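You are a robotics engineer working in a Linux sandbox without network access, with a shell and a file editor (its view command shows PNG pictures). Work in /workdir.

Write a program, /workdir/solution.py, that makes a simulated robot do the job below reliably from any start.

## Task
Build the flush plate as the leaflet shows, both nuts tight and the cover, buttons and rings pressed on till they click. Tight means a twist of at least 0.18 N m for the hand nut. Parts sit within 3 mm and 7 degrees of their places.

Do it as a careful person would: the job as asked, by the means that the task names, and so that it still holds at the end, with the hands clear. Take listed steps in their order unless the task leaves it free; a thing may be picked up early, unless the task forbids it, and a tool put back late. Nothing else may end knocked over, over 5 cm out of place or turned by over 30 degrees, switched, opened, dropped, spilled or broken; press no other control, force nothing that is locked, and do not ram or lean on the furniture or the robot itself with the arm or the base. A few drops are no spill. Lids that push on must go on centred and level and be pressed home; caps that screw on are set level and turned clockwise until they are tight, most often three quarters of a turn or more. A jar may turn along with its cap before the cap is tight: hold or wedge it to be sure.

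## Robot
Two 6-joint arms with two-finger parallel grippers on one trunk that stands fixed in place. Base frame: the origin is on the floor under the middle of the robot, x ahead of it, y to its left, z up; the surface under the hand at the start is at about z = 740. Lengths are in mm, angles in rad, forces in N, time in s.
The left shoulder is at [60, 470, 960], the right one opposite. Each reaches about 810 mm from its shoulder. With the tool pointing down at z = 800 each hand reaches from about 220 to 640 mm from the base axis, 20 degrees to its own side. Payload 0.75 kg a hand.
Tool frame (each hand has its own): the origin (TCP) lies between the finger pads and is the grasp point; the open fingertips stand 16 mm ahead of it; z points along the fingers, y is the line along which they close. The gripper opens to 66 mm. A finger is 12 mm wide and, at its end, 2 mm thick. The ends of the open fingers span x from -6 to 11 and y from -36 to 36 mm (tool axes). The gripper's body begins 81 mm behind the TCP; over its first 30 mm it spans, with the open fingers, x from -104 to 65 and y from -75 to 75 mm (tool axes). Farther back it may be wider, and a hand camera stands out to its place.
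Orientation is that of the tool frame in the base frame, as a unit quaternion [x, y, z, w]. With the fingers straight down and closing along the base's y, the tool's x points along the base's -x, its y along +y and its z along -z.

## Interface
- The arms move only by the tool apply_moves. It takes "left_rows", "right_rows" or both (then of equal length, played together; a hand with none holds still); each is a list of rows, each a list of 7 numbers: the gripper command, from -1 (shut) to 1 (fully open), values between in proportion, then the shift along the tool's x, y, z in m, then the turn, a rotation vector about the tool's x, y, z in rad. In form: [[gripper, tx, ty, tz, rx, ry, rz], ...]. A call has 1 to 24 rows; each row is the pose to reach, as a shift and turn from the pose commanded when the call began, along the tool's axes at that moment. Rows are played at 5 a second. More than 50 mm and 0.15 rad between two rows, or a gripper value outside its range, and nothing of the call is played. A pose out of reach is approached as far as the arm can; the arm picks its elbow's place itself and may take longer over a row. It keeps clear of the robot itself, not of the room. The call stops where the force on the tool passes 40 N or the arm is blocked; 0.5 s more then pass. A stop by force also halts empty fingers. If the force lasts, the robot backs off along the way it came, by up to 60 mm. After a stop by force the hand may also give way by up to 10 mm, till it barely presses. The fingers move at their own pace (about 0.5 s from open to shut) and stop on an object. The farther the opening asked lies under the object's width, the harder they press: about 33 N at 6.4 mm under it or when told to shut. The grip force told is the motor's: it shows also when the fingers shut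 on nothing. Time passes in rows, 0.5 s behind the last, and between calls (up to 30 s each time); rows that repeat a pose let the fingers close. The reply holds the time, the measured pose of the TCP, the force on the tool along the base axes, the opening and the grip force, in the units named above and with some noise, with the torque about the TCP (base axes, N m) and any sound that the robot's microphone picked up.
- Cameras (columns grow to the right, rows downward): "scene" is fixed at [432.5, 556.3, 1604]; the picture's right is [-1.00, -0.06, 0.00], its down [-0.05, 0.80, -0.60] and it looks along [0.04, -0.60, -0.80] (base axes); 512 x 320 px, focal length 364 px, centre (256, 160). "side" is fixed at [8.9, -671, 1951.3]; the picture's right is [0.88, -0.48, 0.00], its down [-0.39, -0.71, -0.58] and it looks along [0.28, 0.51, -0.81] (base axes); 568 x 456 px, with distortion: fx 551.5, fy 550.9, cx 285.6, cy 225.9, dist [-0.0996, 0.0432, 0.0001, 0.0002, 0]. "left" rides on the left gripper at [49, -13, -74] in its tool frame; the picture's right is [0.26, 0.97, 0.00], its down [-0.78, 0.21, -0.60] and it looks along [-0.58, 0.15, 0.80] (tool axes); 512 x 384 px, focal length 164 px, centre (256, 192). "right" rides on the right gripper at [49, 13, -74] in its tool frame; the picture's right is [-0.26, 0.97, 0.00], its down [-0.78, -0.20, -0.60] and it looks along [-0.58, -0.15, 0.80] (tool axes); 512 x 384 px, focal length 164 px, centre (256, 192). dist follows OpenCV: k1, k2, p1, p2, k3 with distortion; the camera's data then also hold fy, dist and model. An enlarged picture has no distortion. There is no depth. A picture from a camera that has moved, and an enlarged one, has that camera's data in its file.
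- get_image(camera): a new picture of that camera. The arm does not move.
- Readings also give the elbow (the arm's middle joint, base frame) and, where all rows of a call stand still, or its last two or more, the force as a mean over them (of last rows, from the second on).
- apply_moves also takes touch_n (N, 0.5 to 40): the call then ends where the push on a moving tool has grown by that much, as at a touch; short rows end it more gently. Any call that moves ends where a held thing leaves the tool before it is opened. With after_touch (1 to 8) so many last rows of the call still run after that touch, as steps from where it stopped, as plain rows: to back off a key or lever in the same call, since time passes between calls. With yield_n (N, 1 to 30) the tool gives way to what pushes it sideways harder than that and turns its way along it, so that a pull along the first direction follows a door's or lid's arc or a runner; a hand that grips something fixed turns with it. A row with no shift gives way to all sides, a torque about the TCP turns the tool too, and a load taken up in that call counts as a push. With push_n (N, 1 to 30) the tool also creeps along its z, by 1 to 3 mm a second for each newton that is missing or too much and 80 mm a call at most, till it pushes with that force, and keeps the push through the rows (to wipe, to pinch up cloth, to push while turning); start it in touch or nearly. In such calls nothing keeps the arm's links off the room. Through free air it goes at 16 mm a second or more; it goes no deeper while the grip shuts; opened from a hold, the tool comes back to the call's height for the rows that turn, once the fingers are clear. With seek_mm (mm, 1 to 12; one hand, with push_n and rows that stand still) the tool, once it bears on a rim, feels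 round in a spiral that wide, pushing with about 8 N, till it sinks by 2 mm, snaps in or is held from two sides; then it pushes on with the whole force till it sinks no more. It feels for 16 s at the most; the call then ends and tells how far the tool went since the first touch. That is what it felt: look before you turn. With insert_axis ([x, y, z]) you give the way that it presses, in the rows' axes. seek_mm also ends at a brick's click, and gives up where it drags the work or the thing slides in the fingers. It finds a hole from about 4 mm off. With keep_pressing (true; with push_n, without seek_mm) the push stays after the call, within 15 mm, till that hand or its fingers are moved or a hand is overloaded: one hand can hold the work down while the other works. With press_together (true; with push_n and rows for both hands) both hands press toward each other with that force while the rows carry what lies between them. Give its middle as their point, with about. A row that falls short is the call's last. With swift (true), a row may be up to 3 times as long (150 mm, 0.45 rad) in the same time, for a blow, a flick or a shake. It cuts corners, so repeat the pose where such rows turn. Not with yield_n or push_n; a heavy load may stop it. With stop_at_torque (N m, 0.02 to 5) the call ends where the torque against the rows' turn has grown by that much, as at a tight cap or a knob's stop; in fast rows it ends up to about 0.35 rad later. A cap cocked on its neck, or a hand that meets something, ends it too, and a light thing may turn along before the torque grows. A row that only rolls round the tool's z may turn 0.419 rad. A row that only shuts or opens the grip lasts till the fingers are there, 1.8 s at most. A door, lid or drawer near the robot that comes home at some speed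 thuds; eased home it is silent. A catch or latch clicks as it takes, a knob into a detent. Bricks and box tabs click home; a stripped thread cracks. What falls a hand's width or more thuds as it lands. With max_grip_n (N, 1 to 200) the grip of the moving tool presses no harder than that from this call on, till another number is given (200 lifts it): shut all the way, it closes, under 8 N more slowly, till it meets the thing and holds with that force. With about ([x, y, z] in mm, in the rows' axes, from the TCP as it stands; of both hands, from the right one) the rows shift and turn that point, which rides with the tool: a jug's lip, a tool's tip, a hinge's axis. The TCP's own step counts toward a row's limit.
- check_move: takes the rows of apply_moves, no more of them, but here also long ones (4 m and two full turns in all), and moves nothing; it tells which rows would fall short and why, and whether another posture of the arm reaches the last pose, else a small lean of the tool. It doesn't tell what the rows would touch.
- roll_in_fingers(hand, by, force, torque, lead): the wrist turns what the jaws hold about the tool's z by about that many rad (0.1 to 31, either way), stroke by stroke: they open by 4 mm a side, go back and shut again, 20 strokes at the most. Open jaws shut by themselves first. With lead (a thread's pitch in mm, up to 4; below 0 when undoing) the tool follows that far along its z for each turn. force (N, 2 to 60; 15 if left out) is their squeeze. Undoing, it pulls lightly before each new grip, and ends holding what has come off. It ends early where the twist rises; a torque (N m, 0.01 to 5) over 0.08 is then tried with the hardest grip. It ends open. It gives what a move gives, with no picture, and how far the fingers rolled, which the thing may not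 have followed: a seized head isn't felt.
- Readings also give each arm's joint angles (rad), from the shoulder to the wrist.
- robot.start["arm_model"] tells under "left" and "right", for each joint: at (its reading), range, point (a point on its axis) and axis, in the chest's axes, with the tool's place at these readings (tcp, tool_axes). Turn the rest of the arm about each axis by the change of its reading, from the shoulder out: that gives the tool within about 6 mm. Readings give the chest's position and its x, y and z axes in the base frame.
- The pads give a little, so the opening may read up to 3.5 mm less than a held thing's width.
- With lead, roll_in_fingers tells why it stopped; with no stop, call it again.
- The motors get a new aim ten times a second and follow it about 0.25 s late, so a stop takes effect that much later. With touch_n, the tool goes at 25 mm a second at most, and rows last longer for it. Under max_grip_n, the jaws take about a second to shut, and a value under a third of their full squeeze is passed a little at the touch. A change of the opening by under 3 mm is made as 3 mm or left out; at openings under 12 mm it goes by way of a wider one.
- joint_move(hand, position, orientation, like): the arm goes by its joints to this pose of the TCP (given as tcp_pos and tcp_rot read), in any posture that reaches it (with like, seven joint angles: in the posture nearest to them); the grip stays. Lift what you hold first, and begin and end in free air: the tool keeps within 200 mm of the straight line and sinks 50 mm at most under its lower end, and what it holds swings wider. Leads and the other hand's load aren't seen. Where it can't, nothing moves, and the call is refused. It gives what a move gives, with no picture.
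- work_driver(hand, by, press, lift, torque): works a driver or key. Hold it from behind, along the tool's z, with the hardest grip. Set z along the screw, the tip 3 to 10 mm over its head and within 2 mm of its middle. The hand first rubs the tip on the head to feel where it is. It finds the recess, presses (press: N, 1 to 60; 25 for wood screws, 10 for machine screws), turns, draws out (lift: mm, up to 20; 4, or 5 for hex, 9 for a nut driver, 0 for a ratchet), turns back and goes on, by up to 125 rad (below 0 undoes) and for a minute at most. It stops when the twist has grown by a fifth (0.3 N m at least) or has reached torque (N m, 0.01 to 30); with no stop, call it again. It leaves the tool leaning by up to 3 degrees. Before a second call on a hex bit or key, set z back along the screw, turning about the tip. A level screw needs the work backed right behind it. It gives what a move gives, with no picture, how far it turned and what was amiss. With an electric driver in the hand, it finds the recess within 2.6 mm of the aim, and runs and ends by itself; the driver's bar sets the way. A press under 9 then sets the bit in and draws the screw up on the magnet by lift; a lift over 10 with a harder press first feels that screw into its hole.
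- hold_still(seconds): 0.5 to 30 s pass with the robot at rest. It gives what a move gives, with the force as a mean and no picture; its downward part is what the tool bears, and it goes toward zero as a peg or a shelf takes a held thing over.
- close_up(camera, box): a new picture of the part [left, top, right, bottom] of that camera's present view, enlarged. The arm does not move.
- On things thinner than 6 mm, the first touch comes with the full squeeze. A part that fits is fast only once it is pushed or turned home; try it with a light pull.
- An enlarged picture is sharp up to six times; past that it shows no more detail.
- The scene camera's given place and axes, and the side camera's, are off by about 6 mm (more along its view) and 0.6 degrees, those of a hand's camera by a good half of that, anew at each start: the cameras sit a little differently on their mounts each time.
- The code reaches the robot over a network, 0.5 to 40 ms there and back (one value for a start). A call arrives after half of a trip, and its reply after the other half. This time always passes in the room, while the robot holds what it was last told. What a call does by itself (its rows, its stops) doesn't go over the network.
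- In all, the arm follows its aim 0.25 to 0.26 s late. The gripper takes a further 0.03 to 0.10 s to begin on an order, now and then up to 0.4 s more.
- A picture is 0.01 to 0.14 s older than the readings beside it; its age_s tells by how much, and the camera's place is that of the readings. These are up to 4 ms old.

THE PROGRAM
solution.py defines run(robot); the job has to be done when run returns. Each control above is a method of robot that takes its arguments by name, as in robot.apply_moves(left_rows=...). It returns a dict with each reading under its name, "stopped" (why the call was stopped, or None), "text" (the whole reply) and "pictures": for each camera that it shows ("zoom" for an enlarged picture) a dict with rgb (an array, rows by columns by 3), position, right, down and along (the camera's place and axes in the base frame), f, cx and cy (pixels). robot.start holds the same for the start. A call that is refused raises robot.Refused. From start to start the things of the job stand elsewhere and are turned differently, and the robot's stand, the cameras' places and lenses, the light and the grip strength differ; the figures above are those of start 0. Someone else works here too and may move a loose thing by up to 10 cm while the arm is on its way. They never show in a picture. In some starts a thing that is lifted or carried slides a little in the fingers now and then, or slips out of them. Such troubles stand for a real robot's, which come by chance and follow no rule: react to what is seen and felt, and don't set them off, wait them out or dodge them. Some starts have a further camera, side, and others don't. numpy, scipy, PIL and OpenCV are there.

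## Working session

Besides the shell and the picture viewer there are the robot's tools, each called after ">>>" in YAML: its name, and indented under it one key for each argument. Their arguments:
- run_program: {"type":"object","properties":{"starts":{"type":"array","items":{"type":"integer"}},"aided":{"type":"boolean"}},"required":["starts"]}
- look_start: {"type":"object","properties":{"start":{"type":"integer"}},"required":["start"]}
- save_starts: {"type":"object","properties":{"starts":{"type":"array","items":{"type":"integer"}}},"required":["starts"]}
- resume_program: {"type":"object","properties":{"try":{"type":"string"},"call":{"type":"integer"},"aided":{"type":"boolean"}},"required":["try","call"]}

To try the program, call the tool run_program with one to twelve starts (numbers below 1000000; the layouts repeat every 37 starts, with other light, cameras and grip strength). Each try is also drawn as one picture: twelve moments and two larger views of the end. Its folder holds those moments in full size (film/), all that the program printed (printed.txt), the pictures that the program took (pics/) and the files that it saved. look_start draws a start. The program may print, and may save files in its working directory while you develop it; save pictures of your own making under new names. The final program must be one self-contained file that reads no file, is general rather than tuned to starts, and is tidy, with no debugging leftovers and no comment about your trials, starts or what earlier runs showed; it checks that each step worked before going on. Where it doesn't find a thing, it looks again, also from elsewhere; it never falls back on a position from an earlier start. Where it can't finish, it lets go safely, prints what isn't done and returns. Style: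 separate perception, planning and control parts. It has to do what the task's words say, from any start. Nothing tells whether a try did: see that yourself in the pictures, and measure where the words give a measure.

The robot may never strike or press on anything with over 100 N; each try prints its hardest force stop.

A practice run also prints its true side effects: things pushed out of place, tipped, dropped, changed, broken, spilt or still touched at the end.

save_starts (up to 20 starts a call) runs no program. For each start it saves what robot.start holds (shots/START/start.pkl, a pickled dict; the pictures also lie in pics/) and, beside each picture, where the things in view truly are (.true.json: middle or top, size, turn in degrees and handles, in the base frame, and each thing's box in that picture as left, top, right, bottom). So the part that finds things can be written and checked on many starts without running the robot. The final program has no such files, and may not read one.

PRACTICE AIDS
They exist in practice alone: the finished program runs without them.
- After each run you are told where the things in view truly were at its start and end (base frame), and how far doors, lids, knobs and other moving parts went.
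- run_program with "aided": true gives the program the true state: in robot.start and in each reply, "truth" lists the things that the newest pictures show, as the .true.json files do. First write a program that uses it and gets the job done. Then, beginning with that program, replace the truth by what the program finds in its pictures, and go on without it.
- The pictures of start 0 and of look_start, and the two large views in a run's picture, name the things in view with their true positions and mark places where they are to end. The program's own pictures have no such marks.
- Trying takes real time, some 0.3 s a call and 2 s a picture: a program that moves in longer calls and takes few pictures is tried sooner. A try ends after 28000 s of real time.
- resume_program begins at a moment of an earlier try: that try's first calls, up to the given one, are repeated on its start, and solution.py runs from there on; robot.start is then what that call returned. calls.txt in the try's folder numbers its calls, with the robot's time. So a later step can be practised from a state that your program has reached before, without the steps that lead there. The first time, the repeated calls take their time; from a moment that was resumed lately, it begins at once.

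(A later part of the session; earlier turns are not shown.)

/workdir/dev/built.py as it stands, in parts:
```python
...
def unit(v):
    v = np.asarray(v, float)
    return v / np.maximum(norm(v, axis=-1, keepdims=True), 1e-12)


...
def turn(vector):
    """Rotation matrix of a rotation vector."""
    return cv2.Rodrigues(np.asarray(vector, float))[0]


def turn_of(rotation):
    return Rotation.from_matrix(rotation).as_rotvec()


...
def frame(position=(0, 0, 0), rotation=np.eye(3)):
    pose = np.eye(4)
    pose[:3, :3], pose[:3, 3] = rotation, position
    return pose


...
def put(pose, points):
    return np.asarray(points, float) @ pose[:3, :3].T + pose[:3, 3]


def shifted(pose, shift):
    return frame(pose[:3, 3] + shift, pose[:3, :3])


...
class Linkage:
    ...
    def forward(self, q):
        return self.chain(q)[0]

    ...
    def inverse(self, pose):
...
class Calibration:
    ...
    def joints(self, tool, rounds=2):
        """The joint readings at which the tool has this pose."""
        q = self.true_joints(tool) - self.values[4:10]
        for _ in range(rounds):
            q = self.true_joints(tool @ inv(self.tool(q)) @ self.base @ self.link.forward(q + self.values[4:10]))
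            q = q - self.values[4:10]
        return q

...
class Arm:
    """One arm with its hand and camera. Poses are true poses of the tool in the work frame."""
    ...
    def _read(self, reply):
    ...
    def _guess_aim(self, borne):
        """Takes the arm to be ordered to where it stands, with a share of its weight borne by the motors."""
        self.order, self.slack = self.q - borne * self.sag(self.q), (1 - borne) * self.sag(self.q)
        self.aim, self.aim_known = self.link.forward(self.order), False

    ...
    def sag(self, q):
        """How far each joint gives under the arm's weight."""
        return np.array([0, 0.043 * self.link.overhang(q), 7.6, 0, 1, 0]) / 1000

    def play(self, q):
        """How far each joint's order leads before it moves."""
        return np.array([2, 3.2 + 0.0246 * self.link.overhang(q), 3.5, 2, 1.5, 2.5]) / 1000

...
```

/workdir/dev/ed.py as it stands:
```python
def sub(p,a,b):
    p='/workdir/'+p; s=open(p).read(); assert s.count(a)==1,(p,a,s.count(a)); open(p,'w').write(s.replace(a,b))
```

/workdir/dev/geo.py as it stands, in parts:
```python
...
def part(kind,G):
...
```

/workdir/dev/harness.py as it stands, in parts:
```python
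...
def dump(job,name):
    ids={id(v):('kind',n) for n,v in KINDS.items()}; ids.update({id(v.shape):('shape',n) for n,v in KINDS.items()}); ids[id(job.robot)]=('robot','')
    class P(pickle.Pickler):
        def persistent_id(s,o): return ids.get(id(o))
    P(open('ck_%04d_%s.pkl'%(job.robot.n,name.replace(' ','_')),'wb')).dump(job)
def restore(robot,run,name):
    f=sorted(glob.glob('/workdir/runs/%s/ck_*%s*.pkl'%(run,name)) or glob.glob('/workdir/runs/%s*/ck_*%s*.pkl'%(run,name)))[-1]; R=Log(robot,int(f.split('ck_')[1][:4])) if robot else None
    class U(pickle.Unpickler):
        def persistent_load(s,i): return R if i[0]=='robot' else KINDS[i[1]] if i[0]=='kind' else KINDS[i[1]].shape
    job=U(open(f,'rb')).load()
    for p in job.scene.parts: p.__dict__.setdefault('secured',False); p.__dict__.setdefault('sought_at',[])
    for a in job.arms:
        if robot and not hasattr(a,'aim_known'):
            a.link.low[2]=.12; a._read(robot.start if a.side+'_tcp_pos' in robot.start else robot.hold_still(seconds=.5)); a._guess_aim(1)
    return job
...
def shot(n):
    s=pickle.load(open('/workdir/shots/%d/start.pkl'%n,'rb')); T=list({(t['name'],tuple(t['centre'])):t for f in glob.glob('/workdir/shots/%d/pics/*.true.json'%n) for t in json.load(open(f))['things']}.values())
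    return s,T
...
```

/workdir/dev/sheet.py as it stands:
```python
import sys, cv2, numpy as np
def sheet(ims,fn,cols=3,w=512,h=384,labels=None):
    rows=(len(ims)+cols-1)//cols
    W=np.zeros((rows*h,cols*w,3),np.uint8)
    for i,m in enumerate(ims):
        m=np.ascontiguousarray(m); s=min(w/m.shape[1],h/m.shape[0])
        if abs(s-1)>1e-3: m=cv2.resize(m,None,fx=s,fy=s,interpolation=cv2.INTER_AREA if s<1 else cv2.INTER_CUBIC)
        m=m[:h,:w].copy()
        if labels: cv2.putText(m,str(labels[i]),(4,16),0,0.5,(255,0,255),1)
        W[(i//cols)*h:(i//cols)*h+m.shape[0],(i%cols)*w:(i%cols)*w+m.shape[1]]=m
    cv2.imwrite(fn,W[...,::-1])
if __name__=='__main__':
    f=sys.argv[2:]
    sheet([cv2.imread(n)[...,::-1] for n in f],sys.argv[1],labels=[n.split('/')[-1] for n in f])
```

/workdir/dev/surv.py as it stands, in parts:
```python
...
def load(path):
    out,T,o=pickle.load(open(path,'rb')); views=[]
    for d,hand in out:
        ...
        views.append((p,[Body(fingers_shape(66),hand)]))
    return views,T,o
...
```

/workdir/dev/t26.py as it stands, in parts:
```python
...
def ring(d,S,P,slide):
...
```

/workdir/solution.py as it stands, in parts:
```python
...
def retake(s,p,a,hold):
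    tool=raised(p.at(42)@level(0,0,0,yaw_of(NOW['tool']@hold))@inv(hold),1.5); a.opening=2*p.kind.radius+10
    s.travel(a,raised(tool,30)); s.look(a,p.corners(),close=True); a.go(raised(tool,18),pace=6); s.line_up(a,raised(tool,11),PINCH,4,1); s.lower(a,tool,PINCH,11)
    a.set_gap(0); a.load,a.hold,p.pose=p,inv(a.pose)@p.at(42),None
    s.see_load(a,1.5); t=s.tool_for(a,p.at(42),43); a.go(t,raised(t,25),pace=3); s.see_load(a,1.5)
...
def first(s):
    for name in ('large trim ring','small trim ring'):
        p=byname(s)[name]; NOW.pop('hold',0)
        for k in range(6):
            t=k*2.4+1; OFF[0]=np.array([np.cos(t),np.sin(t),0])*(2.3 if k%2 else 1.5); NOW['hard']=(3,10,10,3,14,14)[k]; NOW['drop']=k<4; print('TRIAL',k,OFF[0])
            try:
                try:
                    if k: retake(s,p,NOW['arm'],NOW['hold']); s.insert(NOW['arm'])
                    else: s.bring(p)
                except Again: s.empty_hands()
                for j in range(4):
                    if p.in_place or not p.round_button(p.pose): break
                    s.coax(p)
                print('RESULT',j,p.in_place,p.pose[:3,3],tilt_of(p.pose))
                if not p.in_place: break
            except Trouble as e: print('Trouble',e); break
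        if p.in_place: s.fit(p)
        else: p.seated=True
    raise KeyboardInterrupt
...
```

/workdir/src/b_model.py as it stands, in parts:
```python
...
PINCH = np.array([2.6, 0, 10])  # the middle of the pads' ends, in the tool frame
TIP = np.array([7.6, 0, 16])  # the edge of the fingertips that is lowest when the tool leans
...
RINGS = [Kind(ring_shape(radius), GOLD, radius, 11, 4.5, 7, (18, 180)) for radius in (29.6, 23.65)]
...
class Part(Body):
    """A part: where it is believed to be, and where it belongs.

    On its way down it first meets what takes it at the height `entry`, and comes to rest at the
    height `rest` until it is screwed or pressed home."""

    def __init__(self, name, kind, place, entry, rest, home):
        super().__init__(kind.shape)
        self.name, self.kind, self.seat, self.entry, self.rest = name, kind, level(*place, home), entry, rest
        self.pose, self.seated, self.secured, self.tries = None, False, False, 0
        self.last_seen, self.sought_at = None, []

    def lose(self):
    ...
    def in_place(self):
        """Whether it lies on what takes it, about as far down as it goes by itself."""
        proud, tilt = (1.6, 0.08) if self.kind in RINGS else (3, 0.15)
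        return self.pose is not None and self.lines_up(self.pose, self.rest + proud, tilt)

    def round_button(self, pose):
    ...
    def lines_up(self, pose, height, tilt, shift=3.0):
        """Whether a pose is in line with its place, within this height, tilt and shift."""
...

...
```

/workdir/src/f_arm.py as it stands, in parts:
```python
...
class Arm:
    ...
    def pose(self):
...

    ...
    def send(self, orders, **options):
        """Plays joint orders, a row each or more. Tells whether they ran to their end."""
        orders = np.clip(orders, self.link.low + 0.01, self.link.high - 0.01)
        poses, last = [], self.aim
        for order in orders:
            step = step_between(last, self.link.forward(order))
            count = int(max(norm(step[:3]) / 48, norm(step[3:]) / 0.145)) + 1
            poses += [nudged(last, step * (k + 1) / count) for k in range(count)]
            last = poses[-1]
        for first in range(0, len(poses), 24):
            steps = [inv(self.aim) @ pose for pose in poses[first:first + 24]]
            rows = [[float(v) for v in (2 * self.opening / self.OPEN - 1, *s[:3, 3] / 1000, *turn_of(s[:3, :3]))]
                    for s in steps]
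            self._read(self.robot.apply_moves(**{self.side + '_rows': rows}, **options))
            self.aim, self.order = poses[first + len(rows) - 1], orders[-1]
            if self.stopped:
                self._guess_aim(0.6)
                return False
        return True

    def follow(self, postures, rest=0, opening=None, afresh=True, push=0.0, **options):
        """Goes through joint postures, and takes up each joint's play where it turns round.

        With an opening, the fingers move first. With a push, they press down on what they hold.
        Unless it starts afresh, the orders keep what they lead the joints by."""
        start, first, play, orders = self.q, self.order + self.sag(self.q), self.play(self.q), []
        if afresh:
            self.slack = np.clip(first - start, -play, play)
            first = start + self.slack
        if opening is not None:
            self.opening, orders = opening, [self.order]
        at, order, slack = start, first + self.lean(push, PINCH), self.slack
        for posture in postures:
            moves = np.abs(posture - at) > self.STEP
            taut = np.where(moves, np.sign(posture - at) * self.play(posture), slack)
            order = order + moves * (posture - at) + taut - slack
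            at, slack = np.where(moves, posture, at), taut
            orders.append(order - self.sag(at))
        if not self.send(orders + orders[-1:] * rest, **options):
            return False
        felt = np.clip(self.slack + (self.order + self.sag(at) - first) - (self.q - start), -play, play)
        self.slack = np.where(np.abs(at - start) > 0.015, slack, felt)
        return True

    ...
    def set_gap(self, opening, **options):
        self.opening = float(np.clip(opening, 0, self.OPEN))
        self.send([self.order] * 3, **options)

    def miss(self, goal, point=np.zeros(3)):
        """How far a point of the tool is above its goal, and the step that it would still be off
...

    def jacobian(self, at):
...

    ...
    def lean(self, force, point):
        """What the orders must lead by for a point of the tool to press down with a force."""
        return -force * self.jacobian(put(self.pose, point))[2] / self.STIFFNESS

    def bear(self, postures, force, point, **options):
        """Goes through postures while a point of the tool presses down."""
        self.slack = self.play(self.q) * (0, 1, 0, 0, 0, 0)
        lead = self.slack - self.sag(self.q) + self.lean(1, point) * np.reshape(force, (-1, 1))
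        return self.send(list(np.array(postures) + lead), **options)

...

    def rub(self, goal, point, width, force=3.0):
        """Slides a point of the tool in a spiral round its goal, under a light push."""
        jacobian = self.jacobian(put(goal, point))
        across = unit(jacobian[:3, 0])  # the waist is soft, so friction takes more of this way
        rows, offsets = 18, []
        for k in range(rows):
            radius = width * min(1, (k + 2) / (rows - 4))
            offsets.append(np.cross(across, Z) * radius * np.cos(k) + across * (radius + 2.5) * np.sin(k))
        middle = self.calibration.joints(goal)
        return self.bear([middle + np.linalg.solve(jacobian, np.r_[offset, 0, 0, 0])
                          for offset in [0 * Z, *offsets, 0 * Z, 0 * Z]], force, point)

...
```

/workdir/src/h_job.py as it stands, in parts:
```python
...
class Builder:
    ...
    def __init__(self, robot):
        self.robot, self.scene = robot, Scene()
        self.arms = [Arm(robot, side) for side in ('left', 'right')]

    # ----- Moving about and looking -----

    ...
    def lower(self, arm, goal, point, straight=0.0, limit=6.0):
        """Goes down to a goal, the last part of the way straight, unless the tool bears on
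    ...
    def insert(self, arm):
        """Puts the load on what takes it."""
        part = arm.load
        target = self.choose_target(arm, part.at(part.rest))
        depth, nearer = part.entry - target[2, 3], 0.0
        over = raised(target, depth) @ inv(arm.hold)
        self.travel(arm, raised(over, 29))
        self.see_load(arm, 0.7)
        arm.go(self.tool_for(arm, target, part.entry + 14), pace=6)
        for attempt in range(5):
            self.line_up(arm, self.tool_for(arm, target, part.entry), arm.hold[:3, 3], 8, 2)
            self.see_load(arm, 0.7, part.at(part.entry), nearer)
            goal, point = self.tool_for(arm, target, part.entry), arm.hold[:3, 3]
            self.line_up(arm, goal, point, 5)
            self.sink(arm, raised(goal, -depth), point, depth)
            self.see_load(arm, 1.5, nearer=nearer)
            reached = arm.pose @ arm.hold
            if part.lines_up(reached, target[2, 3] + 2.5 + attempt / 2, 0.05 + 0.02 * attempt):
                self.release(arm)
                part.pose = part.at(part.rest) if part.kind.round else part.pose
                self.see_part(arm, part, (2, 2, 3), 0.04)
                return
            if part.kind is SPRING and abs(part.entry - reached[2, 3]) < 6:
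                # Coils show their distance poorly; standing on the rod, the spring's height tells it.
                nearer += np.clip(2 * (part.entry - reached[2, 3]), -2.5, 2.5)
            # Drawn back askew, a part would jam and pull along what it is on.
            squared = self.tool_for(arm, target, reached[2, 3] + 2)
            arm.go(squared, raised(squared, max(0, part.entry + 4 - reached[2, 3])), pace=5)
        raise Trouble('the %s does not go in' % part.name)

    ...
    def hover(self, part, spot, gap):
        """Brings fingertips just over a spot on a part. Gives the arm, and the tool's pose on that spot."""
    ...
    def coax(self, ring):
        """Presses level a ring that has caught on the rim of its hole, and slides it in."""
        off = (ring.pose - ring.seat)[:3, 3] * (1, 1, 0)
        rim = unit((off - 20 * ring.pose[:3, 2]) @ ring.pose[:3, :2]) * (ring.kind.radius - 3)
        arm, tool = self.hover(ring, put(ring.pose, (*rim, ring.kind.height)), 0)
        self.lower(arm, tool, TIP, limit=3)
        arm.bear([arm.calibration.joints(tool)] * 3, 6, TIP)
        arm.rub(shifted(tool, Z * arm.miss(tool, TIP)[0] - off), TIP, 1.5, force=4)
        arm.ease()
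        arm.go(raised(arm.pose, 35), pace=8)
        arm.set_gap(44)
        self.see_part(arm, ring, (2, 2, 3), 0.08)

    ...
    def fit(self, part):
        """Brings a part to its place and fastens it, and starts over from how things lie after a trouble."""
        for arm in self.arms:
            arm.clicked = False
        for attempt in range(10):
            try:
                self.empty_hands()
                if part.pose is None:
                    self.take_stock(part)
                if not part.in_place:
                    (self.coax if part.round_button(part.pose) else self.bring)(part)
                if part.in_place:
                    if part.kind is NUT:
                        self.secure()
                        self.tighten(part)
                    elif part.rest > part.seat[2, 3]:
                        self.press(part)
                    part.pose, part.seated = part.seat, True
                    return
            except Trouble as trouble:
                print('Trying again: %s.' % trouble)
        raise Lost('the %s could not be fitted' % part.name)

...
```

```bash
cd /workdir/dev; export PYTHONPATH=$PYTHONPATH:.; cat > t46.py <<'E'
"""leads per call in runs that use fix_aim"""
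from harness import *
def trace(run):
    first,calls=pickle.load(open(glob.glob('/workdir/runs/%s*/log.pkl'%run)[0],'rb'))
    class R: start=shot(0)[0]
    arms={s:Arm(R,s) for s in ('left','right')}; out=[]
    for n,c in enumerate(calls):
        if c[0]=='joint_move':
            a=arms[c[1]['hand']]; a.aim=frame(c[1]['position'],Rotation.from_quat(c[1]['orientation']).as_matrix()); a._read(c[2]); a.aim_known=True; a.order=a.link.inverse(a.aim)
        if c[0]!='apply_moves': continue
        side='left' if 'left_rows' in c[1] else 'right'; a=arms[side]; r=c[1][side+'_rows'][-1]
        a.aim=a.aim@frame(np.array(r[1:4])*1000,turn(r[4:7])); q0=a.q; o0=a.order; z0=a.link.forward(q0)[2,3]; a._read(c[2]); a.order=a.link.inverse(a.aim)
        if a.stopped: a._guess_aim(.6)
        out.append(dict(n=n+first,side=side,q=a.q.copy(),slack=a.order+a.sag(a.q)-a.q,dq=a.q-q0,do=a.order-o0,F=a.force,rows=len(c[1][side+'_rows']),known=a.aim_known,play=a.play(a.q),dz=a.link.forward(a.q)[2,3]-z0,gap=a.gap))
    return out
if __name__=='__main__':
    np.set_printoptions(precision=1)
    for t in trace(sys.argv[1]):
        if int(sys.argv[2])<=t['n']<=int(sys.argv[3]): print(t['n'],t['side'][0],t['rows'],'ord',t['do'][:3]*1e3,'mov',t['dq'][:3]*1e3,'slack',t['slack']*1e3,'dz %.1f'%t['dz'],'Fz',t['F'][2],'play %.1f'%(t['play'][1]*1e3))
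E
python t46.py 050 680 720; python t46.py 049 696 716
```

```text
682 l 14 ord [ 351.8 -179.1  570. ] mov [ 348.7 -195.8  564. ] slack [ 3.  13.7  6.6 -2.   0.7 -0.2] dz -54.2 Fz 2.9 play 14.4
685 l 3 ord [-6.2 34.5 -1.5] mov [ 1.  32.8  1.7] slack [-4.2 15.4  3.3  2.7  2.2 -7.8] dz -15.3 Fz 3.7 play 14.4
686 l 2 ord [ -1.5  10.9 -13.3] mov [-2.8 10.6 -3.7] slack [-2.8 15.8 -6.3  0.9  0.1 -6. ] dz -4.2 Fz 2.5 play 14.4
687 l 2 ord [ 0.  12.4 -3.3] mov [ 0.  11.5 -0.3] slack [-2.8 16.6 -9.3  2.1  4.2 -3.7] dz -5.3 Fz 3.7 play 14.4
688 l 2 ord [ 3.3  7.9 -0. ] mov [-0.   9.7 -4.8] slack [ 0.5 15.  -4.5  0.5 -3.4 -0.9] dz -3.3 Fz 4.2 play 14.4
689 l 2 ord [ 0.   4.2 -0. ] mov [ 0.1  5.2 -1.3] slack [ 0.4 14.  -3.1  0.5 -3.1 -1.2] dz -2.1 Fz 3.1 play 14.5
690 l 3 ord [0. 0. 0.] mov [-0.4  1.  -1. ] slack [ 0.8 13.  -2.2  0.  -0.9 -3. ] dz -0.2 Fz 5.1 play 14.5
691 l 4 ord [ -0.  -79.   -6.9] mov [ -0.4 -47.2  -6.3] slack [  1.2 -18.9  -2.7   3.7   3.6  -5.1] dz 23.1 Fz -6.8 play 14.5
694 l 9 ord [-271.    35.6 -249.5] mov [-270.5    5.3 -249.5] slack [ 0.7 13.  -2.7  4.   0.3 -2.5] dz 61.7 Fz 1.0 play 15.4
697 l 3 ord [ 5.2 25.4 18.9] mov [ 3.  25.   5.5] slack [ 2.9 13.5 10.6 -0.5 -8.3  1.8] dz -13.9 Fz 2.6 play 15.4
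698 l 2 ord [ 0.7 11.4  4.8] mov [ 0.2 12.3  4.3] slack [  3.4  12.6  11.1  -3.7 -10.7   3. ] dz -7.3 Fz 3.0 play 15.4
702 l 2 ord [0.  9.5 4.6] mov [ 1.8  2.4 16.9] slack [ 1.6 19.6 -1.1  3.2  6.2 -3.6] dz -5.6 Fz 3.5 play 15.4
703 l 2 ord [ 0.  10.1 -2.3] mov [ 0.9 11.1  0.4] slack [ 0.7 18.7 -3.8  5.2  2.6 -5.7] dz -5.9 Fz 3.2 play 15.4
704 l 2 ord [ 0.   3.8 -5.2] mov [ 0.1  5.1 -4.2] slack [ 0.6 17.4 -4.7  1.5  0.2  1.4] dz -1.4 Fz 2.2 play 15.4
705 l 2 ord [-0.   2.8 -1. ] mov [-0.4  7.  -0.6] slack [ 1.  13.2 -5.1 -1.6 -0.3  6.1] dz -3.4 Fz 1.8 play 15.4
706 l 2 ord [ -0.  -30.3  -0. ] mov [ 0.2  0.8 -7. ] slack [  0.8 -17.9   2.   -3.3  -4.8  -0.8] dz 1.5 Fz -6.3 play 15.5
707 l 2 ord [-0.  -5.3  4.3] mov [-0.9 -5.9  0.8] slack [  1.6 -17.3   5.4  -2.2  -1.4   1.6] dz 3.0 Fz -5.0 play 15.5
708 l 2 ord [0.  0.  6.8] mov [ 0.6 -0.6  4.7] slack [  1.  -16.7   7.5  -1.9  -4.9   1.1] dz -1.0 Fz -3.4 play 15.4
709 l 2 ord [ 0.  36.2  4.2] mov [0.4 5.  6.9] slack [ 0.6 14.4  4.8  1.2  1.1 -1.3] dz -4.4 Fz 3.2 play 15.4
710 l 2 ord [0.  0.  8.7] mov [-0.2  2.2  1.5] slack [ 0.7 12.3 12.   2.3 -6.1 -1.7] dz -1.4 Fz 4.7 play 15.4
711 l 2 ord [-0.7  8.7 -8. ] mov [-0.9  2.8  3. ] slack [ 0.9 18.2  1.   0.3  4.6  0.5] dz -2.2 Fz 4.1 play 15.4
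712 l 2 ord [-0.9 -3.  -0.7] mov [-0.   0.2 -0. ] slack [ 0.1 15.1  0.3 -0.3 -0.2  0.2] dz -0.1 Fz 2.8 play 15.4
715 l 3 ord [0. 0. 0.] mov [ 0.3  0.9 -1. ] slack [-0.3 14.2  1.3 -0.2  3.9 -0.1] dz -0.1 Fz 3.5 play 15.4
716 l 6 ord [ -0.  -92.5 -36.9] mov [ -2.4 -62.2 -29.9] slack [  2.1 -16.   -5.8  -0.2   4.5   1.2] dz 39.0 Fz -6.2 play 15.4
697 l 3 ord [ 7.2 28.8 14.3] mov [ 4.9 33.3 -1.8] slack [ 5.3 12.3  7.7 -9.1 -6.8  4.4] dz -16.2 Fz 2.4 play 15.5
698 l 2 ord [ 3.  10.1  2. ] mov [4.7 8.9 4.8] slack [ 3.6 13.5  4.9 -5.1 -3.   7.6] dz -5.5 Fz 2.0 play 15.5
702 l 2 ord [-3.9  9.1  6.3] mov [0.1 5.5 8.6] slack [-0.4 17.1  2.6 -0.5  2.9 -0.7] dz -5.1 Fz 3.3 play 15.4
703 l 2 ord [ 0. 10. -0.] mov [-0.3  8.2  2.2] slack [-0.1 18.9  0.3 -0.4  3.4 -0.1] dz -4.8 Fz 3.4 play 15.4
704 l 2 ord [0. 3. 9.] mov [ 0.7  3.3 10.4] slack [-0.7 18.6 -1.  -0.2  4.9  0.2] dz -4.4 Fz 3.0 play 15.4
705 l 2 ord [ 5.6  2.2 -7.3] mov [ 1.2  7.6 -3.1] slack [ 3.6 13.1 -5.3  2.8  3.1 -3.2] dz -3.1 Fz 0.7 play 15.4
706 l 2 ord [  0.  -31.5  -3.3] mov [ 0.8  0.4 -4.3] slack [  2.9 -18.7  -4.2  -3.4   0.5   5.5] dz 0.9 Fz -7.0 play 15.5
707 l 2 ord [-3.9 -5.2 -3. ] mov [ 0.8 -6.2 -2.5] slack [ -1.8 -17.7  -4.7  -4.2  -0.4   3.9] dz 3.9 Fz -5.3 play 15.5
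708 l 2 ord [-1.1 -0.  -0. ] mov [-0.2 -1.5 -0.7] slack [ -2.7 -16.3  -3.9  -1.4  -0.2  -2.7] dz 1.0 Fz -5.4 play 15.5
709 l 2 ord [-1.  0. -0.] mov [ 0.  -0.5 -0.4] slack [ -3.7 -15.7  -3.5  -1.4  -0.6  -6.1] dz 0.4 Fz -4.9 play 15.5
710 l 2 ord [-1.  37.6 -0. ] mov [-0.8 11.6 -3.8] slack [-3.8 10.3  0.3  0.4 -2.9 -1.1] dz -5.0 Fz 0.7 play 15.5
711 l 2 ord [0.  3.5 6.8] mov [-0.   1.2  0.5] slack [-3.8 12.6  6.5  2.2 -8.2  1. ] dz -0.7 Fz 2.6 play 15.5
712 l 2 ord [0.  1.9 4. ] mov [-0.4  1.9  1. ] slack [-3.4 12.5  9.5  3.9 -5.3 -0.2] dz -1.1 Fz 7.6 play 15.5
713 l 2 ord [ 3.5  8.6 -5.5] mov [0.4 0.1 0.7] slack [-0.3 21.   3.3  0.4  1.8 -1. ] dz -0.2 Fz 7.5 play 15.5
714 l 2 ord [ 0.4 -5.7 -3. ] mov [-0.6  1.9 -4.2] slack [ 0.6 13.4  4.5 -1.1  0.8  2.8] dz 0.2 Fz 5.0 play 15.5
```

```bash
cd /workdir/dev; export PYTHONPATH=$PYTHONPATH:.; python - <<'E'
from ed import sub
f='src/f_arm.py'
sub(f,'''        poses, last = [], self.aim
''','''        poses, last, grip = [], self.aim, min(1, 2 * self.opening / self.OPEN - 1)
''')
sub(f,'''            rows = [[float(v) for v in (2 * self.opening / self.OPEN - 1, *s[:3, 3] / 1000, *turn_of(s[:3, :3]))]
                    for s in steps]
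''','''            rows = [[float(v) for v in (grip, *step[:3, 3] / 1000, *turn_of(step[:3, :3]))] for step in steps]
''')
sub(f,'''        self.opening = float(np.clip(opening, 0, self.OPEN))
''','''        self.opening = min(opening, self.OPEN)
''')
h='src/h_job.py'
sub(h,'''        self.arms = [Arm(robot, side) for side in ('left', 'right')]
''','''        self.arms = [Arm(robot, side) for side in ('left', 'right')]
        self.troubles = (Trouble, robot.Refused, np.linalg.LinAlgError)
''')
sub(h,'''            except Trouble as trouble:
                print('Trying again''','''            except self.troubles as trouble:
                print('Trying again''')
sub(h,'''            except Trouble as trouble:
                print('While''','''            except self.troubles as trouble:
                print('While''')
sub('dev/harness.py',"ids[id(job.robot)]=('robot','')","ids[id(job.robot)]=('robot',''); ids[id(job.robot.Refused)]=('refused','')")
sub('dev/harness.py',"return R if i[0]=='robot' else","return R if i[0]=='robot' else (robot.Refused if robot else Trouble) if i[0]=='refused' else")
sub('dev/harness.py',"    for a in job.arms:\n","    job.troubles=(Trouble,robot.Refused if robot else Trouble,np.linalg.LinAlgError)\n    for a in job.arms:\n")
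E
python build.py; cd ..; sed -i 's/a.opening=2\*p.kind.radius+10/a.opening=min(66,2*p.kind.radius+10)/' solution.py
```

```text
(no output)
```

>>> resume_program:
  try: "044_start48"
  call: 680
  aided: true

```text
start 48: the program ran to its end; ended at 1247 s after 379 calls; force stops 0; side effects: none; picture: runs/051_start48/film.png
truly, at the start (base frame, mm): cross brace middle [557.0, 305.0, 764.0], turned -90.0 degrees; red push rod middle [465.0, 279.0, 766.0], turned 2.0 degrees; return spring middle [480.0, 377.0, 756.0], turned -104.0 degrees; blue push rod middle [407.0, 316.0, 766.0], turned -49.0 degrees; return spring middle [330.0, 90.0, 756.0], turned -14.0 degrees; hand nut middle [440.0, 359.0, 757.0], turned 14.0 degrees; large flush button middle [315.0, -7.0, 761.0], turned 167.0 degrees; hand nut middle [343.0, 358.0, 757.0], turned -46.0 degrees; small flush button middle [289.0, -90.0, 761.0], turned -101.0 degrees; cover plate middle [446.0, -169.0, 767.0], turned -90.0 degrees; large trim ring middle [467.0, 230.0, 754.0], turned -90.0 degrees; small trim ring middle [291.0, -226.0, 754.0], turned 82.0 degrees; flush plate leaflet middle [584.0, -5.0, 897.0], turned -90.0 degrees; back plate middle [422.0, 65.0, 769.0], turned -90.0 degrees; flush plate board middle [452.0, 55.0, 749.0], turned -90.0 degrees; guest soap middle [335.0, -330.0, 751.0], turned -90.0 degrees
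truly, at the end (base frame, mm): large flush button middle [424.0, 106.0, 793.0], turned 161.0 degrees; small flush button middle [422.0, 21.0, 793.0], turned -63.0 degrees; cover plate middle [424.0, 64.0, 777.0], turned -90.0 degrees; large trim ring middle [424.0, 106.0, 797.0], turned -69.0 degrees; small trim ring middle [422.0, 21.0, 799.0], turned 111.0 degrees; back plate middle [424.0, 64.0, 769.0], turned -90.0 degrees; flush plate board middle [453.0, 54.0, 749.0], turned -90.0 degrees; flush plate leaflet middle [585.0, -6.0, 897.0], turned -90.0 degrees; guest soap middle [335.0, -330.0, 751.0], turned -90.0 degrees; green guest tray left front ear middle [322.0, -458.0, 741.0], turned to -0.0 degrees (shut 90.0, open 0.0); green guest tray left inner wall middle [398.0, -412.0, 741.0], turned to -0.0 degrees (shut 90.0, open 0.0); lip balm tin middle [418.0, -330.0, 750.0], turned -90.0 degrees; green guest tray left wall top middle [398.0, -435.0, 741.0], turned to -0.0 degrees (shut 90.0, open 0.0); green guest tray left outer wall middle [398.0, -458.0, 741.0], turned to 0.0 degrees (shut 90.0, open 0.0); hand lotion middle [505.0, -330.0, 776.0], turned -90.0 degrees; green guest tray left back ear middle [473.0, -458.0, 741.0], turned to 0.0 degrees (shut 90.0, open 0.0)
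truly, parts that move: green guest tray left front ear turns from 90 (shut) to 0 (open) degrees: -0 at the start, -0 to -0 on the way, -0 at the end; green guest tray left inner wall turns from 90 (shut) to 0 (open) degrees: -0 at the start, -0 to -0 on the way, -0 at the end; green guest tray left wall top turns from 90 (shut) to 0 (open) degrees: -0 at the start, -0 to -0 on the way, -0 at the end; green guest tray left outer wall turns from 90 (shut) to 0 (open) degrees: 0 at the start, 0 to 0 on the way, 0 at the end; green guest tray left back ear turns from 90 (shut) to 0 (open) degrees: 0 at the start, 0 to 0 on the way, 0 at the end; green guest tray front wall turns from 90 (shut) to 0 (open) degrees: -0 at the start, -0 to -0 on the way, -0 at the end; green guest tray back wall turns from 90 (shut) to 0 (open) degrees: -0 at the start, -0 to -0 on the way, -0 at the end
 calls 1059 MB 156
```

```bash
cd /workdir; grep -v "locate\|  up " runs/051*/o.txt | cut -c1-130 | sed 's/share.*n 0//' | head -220
```

```text
TRIAL 0 [0.81 1.26 0.  ]
[680] TAKE large trim ring left tilt 5 w 59.2 cost 1.0 from [ 45.41 165.27  -0.07] to [ 0. 42. 44.]
   fix_aim left True [-0.33 -0.28  0.68 -2.06  2.74 -1.44]
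[684]   part large trim ring [-0.22 -0.84 -0.38 -0.87 -0.53  0.  ]  [ 45.19 164.42  -0.45]
     truth large trim ring [ 46. 164.   5.] yaw -90.0 tilt 0 [ 0. 11.]
[689]     low 2 h 0.5 [ 0.11 -0.1   0.   -6.8  -9.53 -1.32] Fz 2.6
[693]   held [ 0.59 -0.08 -0.1  -4.5  -5.42  0.3 ]  at [ 45.08 163.99  23.05] axis [1.48 5.23] gap 57.8
[696]   held [ 0.02  0.    0.07 -2.17 -1.12  0.15]  at [-0.87 41.5  84.78] axis [-2.14 -2.09] gap 57.8
[701]   held [ 0.01 -0.01 -0.07  0.61  3.13 -0.05]  at [ 2.36 40.58 65.18] axis [-1.84  1.67] gap 57.8
[704]     low 3 h -2.5 [  1.84  -1.72   0.   -11.59 -15.37  -3.7 ] Fz 1.1
[711]     low 2 h 2.7 [-0.69  0.35  0.   -0.98 -1.3   3.58] Fz 7.1
[715]   held [  0.09  -0.02  -0.08  -4.21 -36.09   0.16]  at [ 2.31 42.8  45.93] axis [-24.19  14.25] gap 57.8
[719]   part large trim ring [ -0.81  -0.49  -1.78  58.77 -55.68   0.  ]  [ 1.8  42.63 44.17]
     truth large trim ring [ 2. 42. 50.] yaw -75.0 tilt 5 [41. 59.]
[719] COAX large trim ring [ 1.8  42.63 44.17] axis [-79.77 -44.41]
[725]     low 1 h 0.6 [-0.04 -0.81  0.   -9.91 -5.98  0.39] Fz 1.7
        rub 1.5 h -0.2 Fz 9.1
[732]   part large trim ring [ -1.03  -1.22  -3.46 -77.09  68.41  -1.24]  [ 0.4  40.99 40.69]
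     truth large trim ring [ 1. 41. 48.] yaw -77.0 tilt 0 [42. 53.]
RESULT 1 True [ 0.4  40.99 40.69] 0.0345821416904503
TRIAL 1 [-2.22 -0.59  0.  ]
[740]     low 3 h 0.6 [-0.33 -0.44  0.   -3.67 -5.88 -1.1 ] Fz 3.0
[743]   held [ 0.45 -0.17  0.05 -3.12  1.92 -0.03]  at [-0.05 42.09 41.75] axis [-1.5  -4.56] gap 57.8
[746]   held [ 0.03 -0.03 -0.09 -1.19 -5.33  0.  ]  at [ 0.21 42.77 66.39] axis [-1.28 -1.56] gap 57.8
[749]   held [-0.01  0.01  0.04 -1.22 -3.17  0.05]  at [ 0.53 42.36 84.63] axis [-3.67 -2.23] gap 57.8
[754]   held [ 0.01  0.   -0.05  2.43  2.97 -0.07]  at [ 1.52 40.58 64.25] axis [0.89 2.95] gap 57.8
[757]     low 3 h -0.8 [  1.83  -1.15   0.   -16.89 -10.73  -2.08] Fz 2.3
[764]     low 2 h 4.0 [-0.28  0.73  0.   -2.95 -5.9  -5.31] Fz 7.5
[768]   held [-1.89 -0.11 -0.9  20.16 -2.62 -0.56]  at [ 0.55 41.37 42.3 ] axis [23.79  4.1 ] gap 57.8
[772]   part large trim ring [-0.42  0.23  0.37 33.11 27.5  -0.  ]  [-0.02 41.78 42.68]
     truth large trim ring [ 1. 42. 48.] yaw -74.0 tilt 0 [42. 53.]
RESULT 0 True [-0.02 41.78 42.68] 0.05893020451479127
TRIAL 2 [ 1.33 -0.7   0.  ]
[780]     low 3 h -1.0 [ 0.92 -0.38  0.   -4.49 -7.48  4.29] Fz 3.2
[783]   held [ 0.53 -0.63 -0.38  1.91  2.94  0.01]  at [-0.17 41.84 42.23] axis [ 3.32 -2.51] gap 57.6
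[786]   held [ 0.02 -0.03 -0.05 -2.39 -4.71  0.05]  at [-0.42 42.02 66.68] axis [ 1.29 -2.84] gap 57.6
[789]   held [-0.01 -0.   -0.   -1.41 -2.12  0.04]  at [-0.09 41.51 84.19] axis [-1.27 -2.22] gap 57.6
[794]   held [-0.01  0.   -0.    1.31  2.68 -0.04]  at [ 1.87 40.93 63.65] axis [0.15 2.88] gap 57.6
[796]     low 2 h 1.1 [  1.29  -1.45   0.   -14.1  -10.22  -4.31] Fz 1.5
[802]     low 2 h 1.1 [ 0.53 -0.21  0.   -0.44 -4.71 -5.17] Fz 5.2
[806]   held [ 0.2  -0.   -0.05 -3.31 -8.38  0.06]  at [-0.03 42.48 41.88] axis [ 0.36 -2.4 ] gap 57.5
[810]   part large trim ring [ 0.14 -0.05 -0.13 10.23  2.68  0.  ]  [ 0.1  42.49 41.75]
     truth large trim ring [ 2. 42. 48.] yaw -72.0 tilt 0 [42. 53.]
RESULT 0 True [ 0.1  42.49 41.75] 0.012999251788462307
TRIAL 3 [-0.78  2.16  0.  ]
[818]     low 3 h -1.9 [  2.5   -3.24   0.   -14.84 -12.44  -3.13] Fz 3.9
[821]   held [ 0.22 -0.51  0.01 -0.44  4.17  1.34]  at [ 0.09 41.59 41.89] axis [ 1.87 -4.29] gap 57.3
[824]   held [-0.02  0.02 -0.04 -2.41 -4.54 -0.  ]  at [ 0.23 42.48 67.19] axis [-2.52  1.46] gap 57.4
[827]   held [ 0.01  0.01  0.05 -1.25 -3.02 -0.01]  at [-0.19 43.02 83.92] axis [-2.68  0.55] gap 57.4
[832]   held [-0.01  0.01 -0.05  2.26  2.09 -0.06]  at [ 0.44 41.64 62.57] axis [ 7.63 -4.4 ] gap 57.4
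[838]     low 2 h -1.2 [ 1.26 -1.67  0.   -1.17 -2.14 -2.62] Fz 2.4
[843]     low 1 h 1.3 [ 0.11 -1.1   0.   -9.92 -4.92  1.31] Fz 1.8
[847]   held [ 0.05 -0.06 -0.03 -2.22  1.32  0.18]  at [-0.3  45.17 45.74] axis [  4.2  -13.37] gap 57.3
[851]   part large trim ring [ 0.08 -1.38 -1.39 78.41 18.6  -0.  ]  [-0.32 44.22 44.37]
     truth large trim ring [ 1. 43. 50.] yaw -73.0 tilt 5 [42. 58.]
[851] COAX large trim ring [-0.32 44.22 44.37] axis [ 22.77 -91.64]
[859]     low 1 h 2.4 [-2.14  1.25  0.   -1.04  1.95 -0.77] Fz 4.8
        rub 1.5 h -0.0 Fz 7.9
[866]   part large trim ring [  0.11  -1.9   -2.14 -88.99 -19.23   0.11]  [-0.11 41.83 42.21]
     truth large trim ring [ 2. 41. 48.] yaw -66.0 tilt 0 [42. 53.]
RESULT 1 True [-0.11 41.83 42.21] 0.004532326966217739
TRIAL 4 [-0.58 -1.38  0.  ]
[876]     low 4 h -0.7 [ 0.16 -0.47  0.   -2.84 -3.23  1.58] Fz 2.5
[879]   held [-0.16 -0.08  0.32 -1.51  4.23 -0.01]  at [ 0.65 41.8  42.06] axis [ 0.64 -4.44] gap 57.0
[882]   held [-0.01 -0.   -0.04 -1.96 -5.56  0.06]  at [ 0.73 41.89 67.53] axis [-3.64  3.76] gap 57.0
[885]   held [ 0.01 -0.    0.02 -0.57 -2.48  0.03]  at [-0.17 42.91 84.41] axis [-2.03  2.14] gap 57.0
[891]   held [ 0.02 -0.01 -0.04  2.18  3.08 -0.09]  at [ 0.7  42.16 61.25] axis [ 7.39 -5.14] gap 57.0
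[895]     low 3 h 1.8 [-0.31  1.37  0.   -1.75 -1.85  1.49] Fz 5.9
[899]     low 2 h 0.8 [-0.47  0.45  0.   -6.08 -3.06 -1.22] Fz 8.8
[903]   held [ 0.33  0.05 -0.58  0.98 -1.99  0.01]  at [ 0.2  41.72 41.91] axis [ 3.99 -6.58] gap 57.0
[907]   part large trim ring [ 0.13  0.12 -0.46 12.42  1.89 -0.  ]  [ 0.11 42.18 41.54]
     truth large trim ring [ 2. 41. 48.] yaw -67.0 tilt 0 [42. 53.]
RESULT 0 True [ 0.11 42.18 41.54] 0.012564785567161861
TRIAL 5 [2.09 0.97 0.  ]
[916]     low 3 h -1.3 [-0.13 -0.62  0.   -8.42 -4.57  2.09] Fz 3.3
[919]   held [ 0.35 -0.44  0.23 -1.75  3.85  0.03]  at [ 0.01 42.2  41.84] axis [ 0.7 -4.1] gap 57.0
   STOP stopped in row 7 (left hand): the held thing left the tool; the commanded pose is now the measured one F [-4.3  3.6 -0.4] 
Trouble the large trim ring slipped out of the fingers
TRIAL 0 [0.81 1.26 0.  ]
[920] TAKE small trim ring right tilt 15 w 47.3 cost 0.9 from [-131.35 -290.42   -0.39] to [ -0. -42.  44.]
   fix_aim left True [ 0.02 -0.08  0.1   0.51 -0.26  1.  ]
   fix_aim right True [ 0.   -0.02  0.09  0.2  -0.03 -0.09]
[926]   part small trim ring [ 1.04 -1.06 -1.61 -2.18  3.31  0.  ]  [-130.33 -291.49   -2.  ]
     truth small trim ring [-129. -292.    5.] yaw 83.0 tilt 0 [ 0. 11.]
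[930]     low 2 h 1.0 [  1.9    2.23   0.    18.97 -10.78  -6.7 ] Fz 2.0
[934]   held [-0.09 -0.22 -0.06  3.46  7.16 -0.26]  at [-129.3  -292.31   22.99] axis [ 4.46 20.32] gap 45.2
[937]   held [ 0.01 -0.01  0.06  0.8  -0.59 -0.19]  at [ -1.04 -42.19  83.96] axis [-1.48  4.09] gap 45.2
[942]   held [ 0.96 -0.03  4.51 -1.46 39.24  0.53]  at [ -0.28 -42.3   56.77] axis [31.99 26.28] gap 45.0
[943]     low 1 h -5.3 [  1.54   2.94   0.    29.13 -31.65  -0.85] Fz 7.7
[950]     low 2 h 1.1 [ 0.67  0.45  0.    8.52 -9.45  0.38] Fz 1.2
[954]   held [-0.2   0.04 -0.14  4.32 20.66 -1.51]  at [ -0.05 -42.1   42.31] axis [23.29 29.61] gap 45.0
[958]   part small trim ring [  0.05   0.08  -0.71  26.49 -19.18  -0.  ]  [  0.11 -41.87  41.6 ]
     truth small trim ring [  1. -43.  48.] yaw 113.0 tilt 0 [42. 53.]
RESULT 0 True [  0.11 -41.87  41.6 ] 0.005163669985042829
TRIAL 1 [-2.22 -0.59  0.  ]
[967]     low 3 h -2.6 [ 0.31  0.52  0.    2.31 -8.76  1.43] Fz 1.4
[970]   held [-0.83 -0.02  0.69 -1.89  1.66  0.65]  at [  0.37 -41.58  41.79] axis [2.7  0.82] gap 45.0
[973]   held [ 0.01 -0.01  0.14  0.7  -7.17 -0.16]  at [ -1.58 -43.06  64.46] axis [-2.43  3.5 ] gap 45.0
[976]   held [-0.03 -0.01  0.01  0.48  0.14 -0.12]  at [ -1.59 -42.91  82.78] axis [-4.13  3.27] gap 45.0
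[981]   held [ 0.03  0.01 -0.03 -0.57  0.26  0.15]  at [ -0.02 -41.6   64.15] axis [ 2.35 -0.04] gap 45.0
[985]     low 3 h -0.1 [-0.28 -0.75  0.   -1.13 -6.43 -1.89] Fz 2.9
[993]     low 3 h 2.4 [-1.99 -0.8   0.    3.71 -6.66 -1.71] Fz 5.2
[997]   held [ -0.86   0.03  -0.19 -13.33 123.96   5.81]  at [ -1.53 -42.85  44.56] axis [121.92  70.08] gap 45.0
[1001]   part small trim ring [-0.13  0.19 -0.2  16.41 -1.98 -0.73]  [ -1.65 -42.57  44.36]
     truth small trim ring [  0. -44.  50.] yaw 112.0 tilt 7 [41. 59.]
[1001] COAX small trim ring [ -1.65 -42.57  44.36] axis [120.01  53.73]
[1009]     low 1 h 1.5 [-0.7   0.18  0.   -5.62 -4.72 -6.37] Fz 3.6
        rub 1.5 h 0.1 Fz 8.4
[1016]   part small trim ring [ -0.05  -0.59  -0.76  16.93 -18.56  -0.41]  [ -1.6  -43.07  43.58]
     truth small trim ring [  0. -44.  50.] yaw 112.0 tilt 6 [42. 58.]
[1016] COAX small trim ring [ -1.6  -43.07  43.58] axis [101.6   36.88]
[1024]     low 2 h 1.0 [-0.6   0.98  0.   -6.98 -8.27  2.33] Fz 4.7
        rub 1.5 h 0.1 Fz 8.0
[1031]   part small trim ring [-0.07 -0.07 -0.11 -0.99 -0.11  0.04]  [ -1.67 -43.14  43.47]
     truth small trim ring [  0. -44.  50.] yaw 112.0 tilt 6 [42. 58.]
[1031] COAX small trim ring [ -1.67 -43.14  43.47] axis [101.48  37.87]
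[1038]     low 2 h 1.2 [-0.33  1.21  0.   -2.96 -4.15 -1.11] Fz 3.4
        rub 1.5 h 0.1 Fz 7.8
[1045]   part small trim ring [ 0.12  0.01  0.1  -0.04 -0.52  0.01]  [ -1.55 -43.13  43.57]
     truth small trim ring [  0. -44.  50.] yaw 111.0 tilt 6 [42. 58.]
[1045] COAX small trim ring [ -1.55 -43.13  43.57] axis [100.97  37.91]
[1052]     low 2 h 1.1 [-0.48  1.34  0.    0.12 -3.42  0.07] Fz 5.5
        rub 1.5 h 0.2 Fz 6.2
[1059]   part small trim ring [-0.02  0.14 -0.07  0.82 -0.03 -0.03]  [ -1.57 -42.99  43.5 ]
     truth small trim ring [  0. -44.  50.] yaw 111.0 tilt 6 [42. 58.]
RESULT 3 False [ -1.57 -42.99  43.5 ] 0.10774252616468952
```

```bash
cd /workdir/dev; export PYTHONPATH=$PYTHONPATH:.; python - <<'E'
from ed import sub
f='src/f_arm.py'
sub(f,'''        """What the orders must lead by for a point of the tool to press down with a force."""
        return -force * self.jacobian(put(self.pose, point))[2] / self.STIFFNESS

    def bear(self, postures, force, point, **options):
        """Goes through postures while a point of the tool presses down."""
''','''        """What the orders must lead by for a point of the tool to exert a force."""
        return force @ self.jacobian(put(self.pose, point))[:3] / self.STIFFNESS

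    def bear(self, postures, push, point, drag=0.0):
        """Goes through postures while a point of the tool pushes down, and perhaps drags sideways."""
''')
sub(f,'''self.lean(1, point) * np.reshape(force, (-1, 1))
        return self.send(list(np.array(postures) + lead), **options)''','''self.lean(drag - np.outer(push, Z), point)
        return self.send(list(np.array(postures) + lead))''')
sub(f,"self.lean(push, PINCH)","self.lean(-push * Z, PINCH)")
sub(f,"def rub(self, goal, point, width, force=3.0):","def rub(self, goal, point, width):")
sub(f,"0 * Z, 0 * Z]], force, point)","0 * Z, 0 * Z]], 3, point)")
h='src/h_job.py'
sub(h,'''        off = (ring.pose - ring.seat)[:3, 3] * (1, 1, 0)
        rim = unit((off - 20 * ring.pose[:3, 2]) @ ring.pose[:3, :2]) * (ring.kind.radius - 3)
        arm, tool = self.hover(ring, put(ring.pose, (*rim, ring.kind.height)), 0)
        self.lower(arm, tool, TIP, limit=3)
        arm.bear([arm.calibration.joints(tool)] * 3, 6, TIP)
        arm.rub(shifted(tool, Z * arm.miss(tool, TIP)[0] - off), TIP, 1.5, force=4)
''','''        inward = unit(((ring.seat - ring.pose)[:3, 3] + 20 * ring.pose[:3, 2]) * (1, 1, 0))
        high_side = unit(-inward @ ring.pose[:3, :2]) * (ring.kind.radius - 3)
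        arm, tool = self.hover(ring, put(ring.pose, (*high_side, ring.kind.height)), 0)
        self.lower(arm, tool, TIP, limit=3)
        arm.bear([arm.calibration.joints(tool)] * 3, 5, TIP)
        drags = [turn(Z * 0.5 * np.sin(1.5 * k)) @ inward * 0.3 * k for k in range(14)]
        arm.bear([arm.q] * len(drags), 2.5, TIP, drags)
''')
sub(h,"if part.lines_up(reached, target[2, 3] + 2.5 + attempt / 2, 0.05 + 0.02 * attempt):","if part.lines_up(reached, target[2, 3] + part.leeway + (attempt - 1) / 2, 0.05 + 0.02 * attempt):")
m='src/b_model.py'
sub(m,'''        proud, tilt = (1.6, 0.08) if self.kind in RINGS else (3, 0.15)
        return self.pose is not None and self.lines_up(self.pose, self.rest + proud, tilt)
''','''        return self.pose is not None and self.lines_up(self.pose, self.rest + self.leeway, self.leeway / 20)
''')
sub(m,'''        self.pose, self.seated, self.secured, self.tries = None, False, False, 0
''','''        self.leeway = 1.6 if kind in RINGS else 3.0
        self.pose, self.seated, self.secured, self.tries = None, False, False, 0
''')
sub(m,'''    height `rest` until it is screwed or pressed home."""''','''    height `rest`, give or take its `leeway`, until it is screwed or pressed home."""''')
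sub('dev/harness.py',"p.__dict__.setdefault('sought_at',[])","p.__dict__.setdefault('sought_at',[]); p.__dict__.setdefault('leeway',1.6 if p.kind in RINGS else 3.)")
E
python build.py; cd ..; sed -i "s/NOW\['drop'\]=k<4/NOW['drop']=k<5/; s/(3,10,10,3,14,14)/(3,3,8,3,3,10)/; s/2.3 if k%2 else 1.5/3 if k%2 else 2/" solution.py; grep -n "bear(" src/*.py
```

```text
src/f_arm.py:161:    def bear(self, postures, push, point, drag=0.0):
src/f_arm.py:169:        self.bear([self.q] * 2, 0, PINCH)
src/f_arm.py:180:        return self.bear([middle + np.linalg.solve(jacobian, np.r_[offset, 0, 0, 0])
src/h_job.py:396:        arm.bear([arm.calibration.joints(tool)] * 3, 5, TIP)
src/h_job.py:398:        arm.bear([arm.q] * len(drags), 2.5, TIP, drags)
src/h_job.py:412:            if not arm.bear([posture] * 3, [force - 2, force, force], TIP) or self.clicked:
src/h_job.py:414:        arm.bear([posture] * 3, [force / 2, 0, 0], TIP)
```

>>> resume_program:
  try: "044_start48"
  call: 680
  aided: true

```text
start 48: the program ran to its end; ended at 1298 s after 395 calls; force stops 0; side effects: none; picture: runs/052_start48/film.png
truly, at the start (base frame, mm): cross brace middle [557.0, 305.0, 764.0], turned -90.0 degrees; red push rod middle [465.0, 279.0, 766.0], turned 2.0 degrees; return spring middle [480.0, 377.0, 756.0], turned -104.0 degrees; blue push rod middle [407.0, 316.0, 766.0], turned -49.0 degrees; return spring middle [330.0, 90.0, 756.0], turned -14.0 degrees; hand nut middle [440.0, 359.0, 757.0], turned 14.0 degrees; large flush button middle [315.0, -7.0, 761.0], turned 167.0 degrees; hand nut middle [343.0, 358.0, 757.0], turned -46.0 degrees; small flush button middle [289.0, -90.0, 761.0], turned -101.0 degrees; cover plate middle [446.0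, -169.0, 767.0], turned -90.0 degrees; large trim ring middle [467.0, 230.0, 754.0], turned -90.0 degrees; small trim ring middle [291.0, -226.0, 754.0], turned 82.0 degrees; flush plate leaflet middle [584.0, -5.0, 897.0], turned -90.0 degrees; back plate middle [422.0, 65.0, 769.0], turned -90.0 degrees; flush plate board middle [452.0, 55.0, 749.0], turned -90.0 degrees; guest soap middle [335.0, -330.0, 751.0], turned -90.0 degrees
truly, at the end (base frame, mm): cross brace middle [423.0, 65.0, 762.0], turned -89.0 degrees; large flush button middle [423.0, 106.0, 793.0], turned 156.0 degrees; small flush button middle [424.0, 23.0, 793.0], turned -63.0 degrees; cover plate middle [423.0, 64.0, 777.0], turned -90.0 degrees; large trim ring middle [423.0, 107.0, 797.0], turned -72.0 degrees; small trim ring middle [423.0, 22.0, 796.0], turned 113.0 degrees; back plate middle [423.0, 64.0, 769.0], turned -90.0 degrees; flush plate board middle [453.0, 54.0, 749.0], turned -90.0 degrees; flush plate leaflet middle [585.0, -6.0, 897.0], turned -90.0 degrees; guest soap middle [335.0, -330.0, 751.0], turned -90.0 degrees; green guest tray left front ear middle [322.0, -458.0, 741.0], turned to -0.0 degrees (shut 90.0, open 0.0); green guest tray left inner wall middle [398.0, -412.0, 741.0], turned to -0.0 degrees (shut 90.0, open 0.0); lip balm tin middle [418.0, -330.0, 750.0], turned -90.0 degrees; green guest tray left wall top middle [398.0, -435.0, 741.0], turned to -0.0 degrees (shut 90.0, open 0.0); green guest tray left outer wall middle [398.0, -458.0, 741.0], turned to 0.0 degrees (shut 90.0, open 0.0); hand lotion middle [505.0, -330.0, 776.0], turned -90.0 degrees
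truly, parts that move: green guest tray left front ear turns from 90 (shut) to 0 (open) degrees: -0 at the start, -0 to -0 on the way, -0 at the end; green guest tray left inner wall turns from 90 (shut) to 0 (open) degrees: -0 at the start, -0 to -0 on the way, -0 at the end; green guest tray left wall top turns from 90 (shut) to 0 (open) degrees: -0 at the start, -0 to -0 on the way, -0 at the end; green guest tray left outer wall turns from 90 (shut) to 0 (open) degrees: 0 at the start, 0 to 0 on the way, 0 at the end; green guest tray left back ear turns from 90 (shut) to 0 (open) degrees: 0 at the start, 0 to 0 on the way, 0 at the end; green guest tray front wall turns from 90 (shut) to 0 (open) degrees: -0 at the start, -0 to -0 on the way, -0 at the end; green guest tray back wall turns from 90 (shut) to 0 (open) degrees: -0 at the start, -0 to -0 on the way, -0 at the end
 calls 1075 MB 154
```

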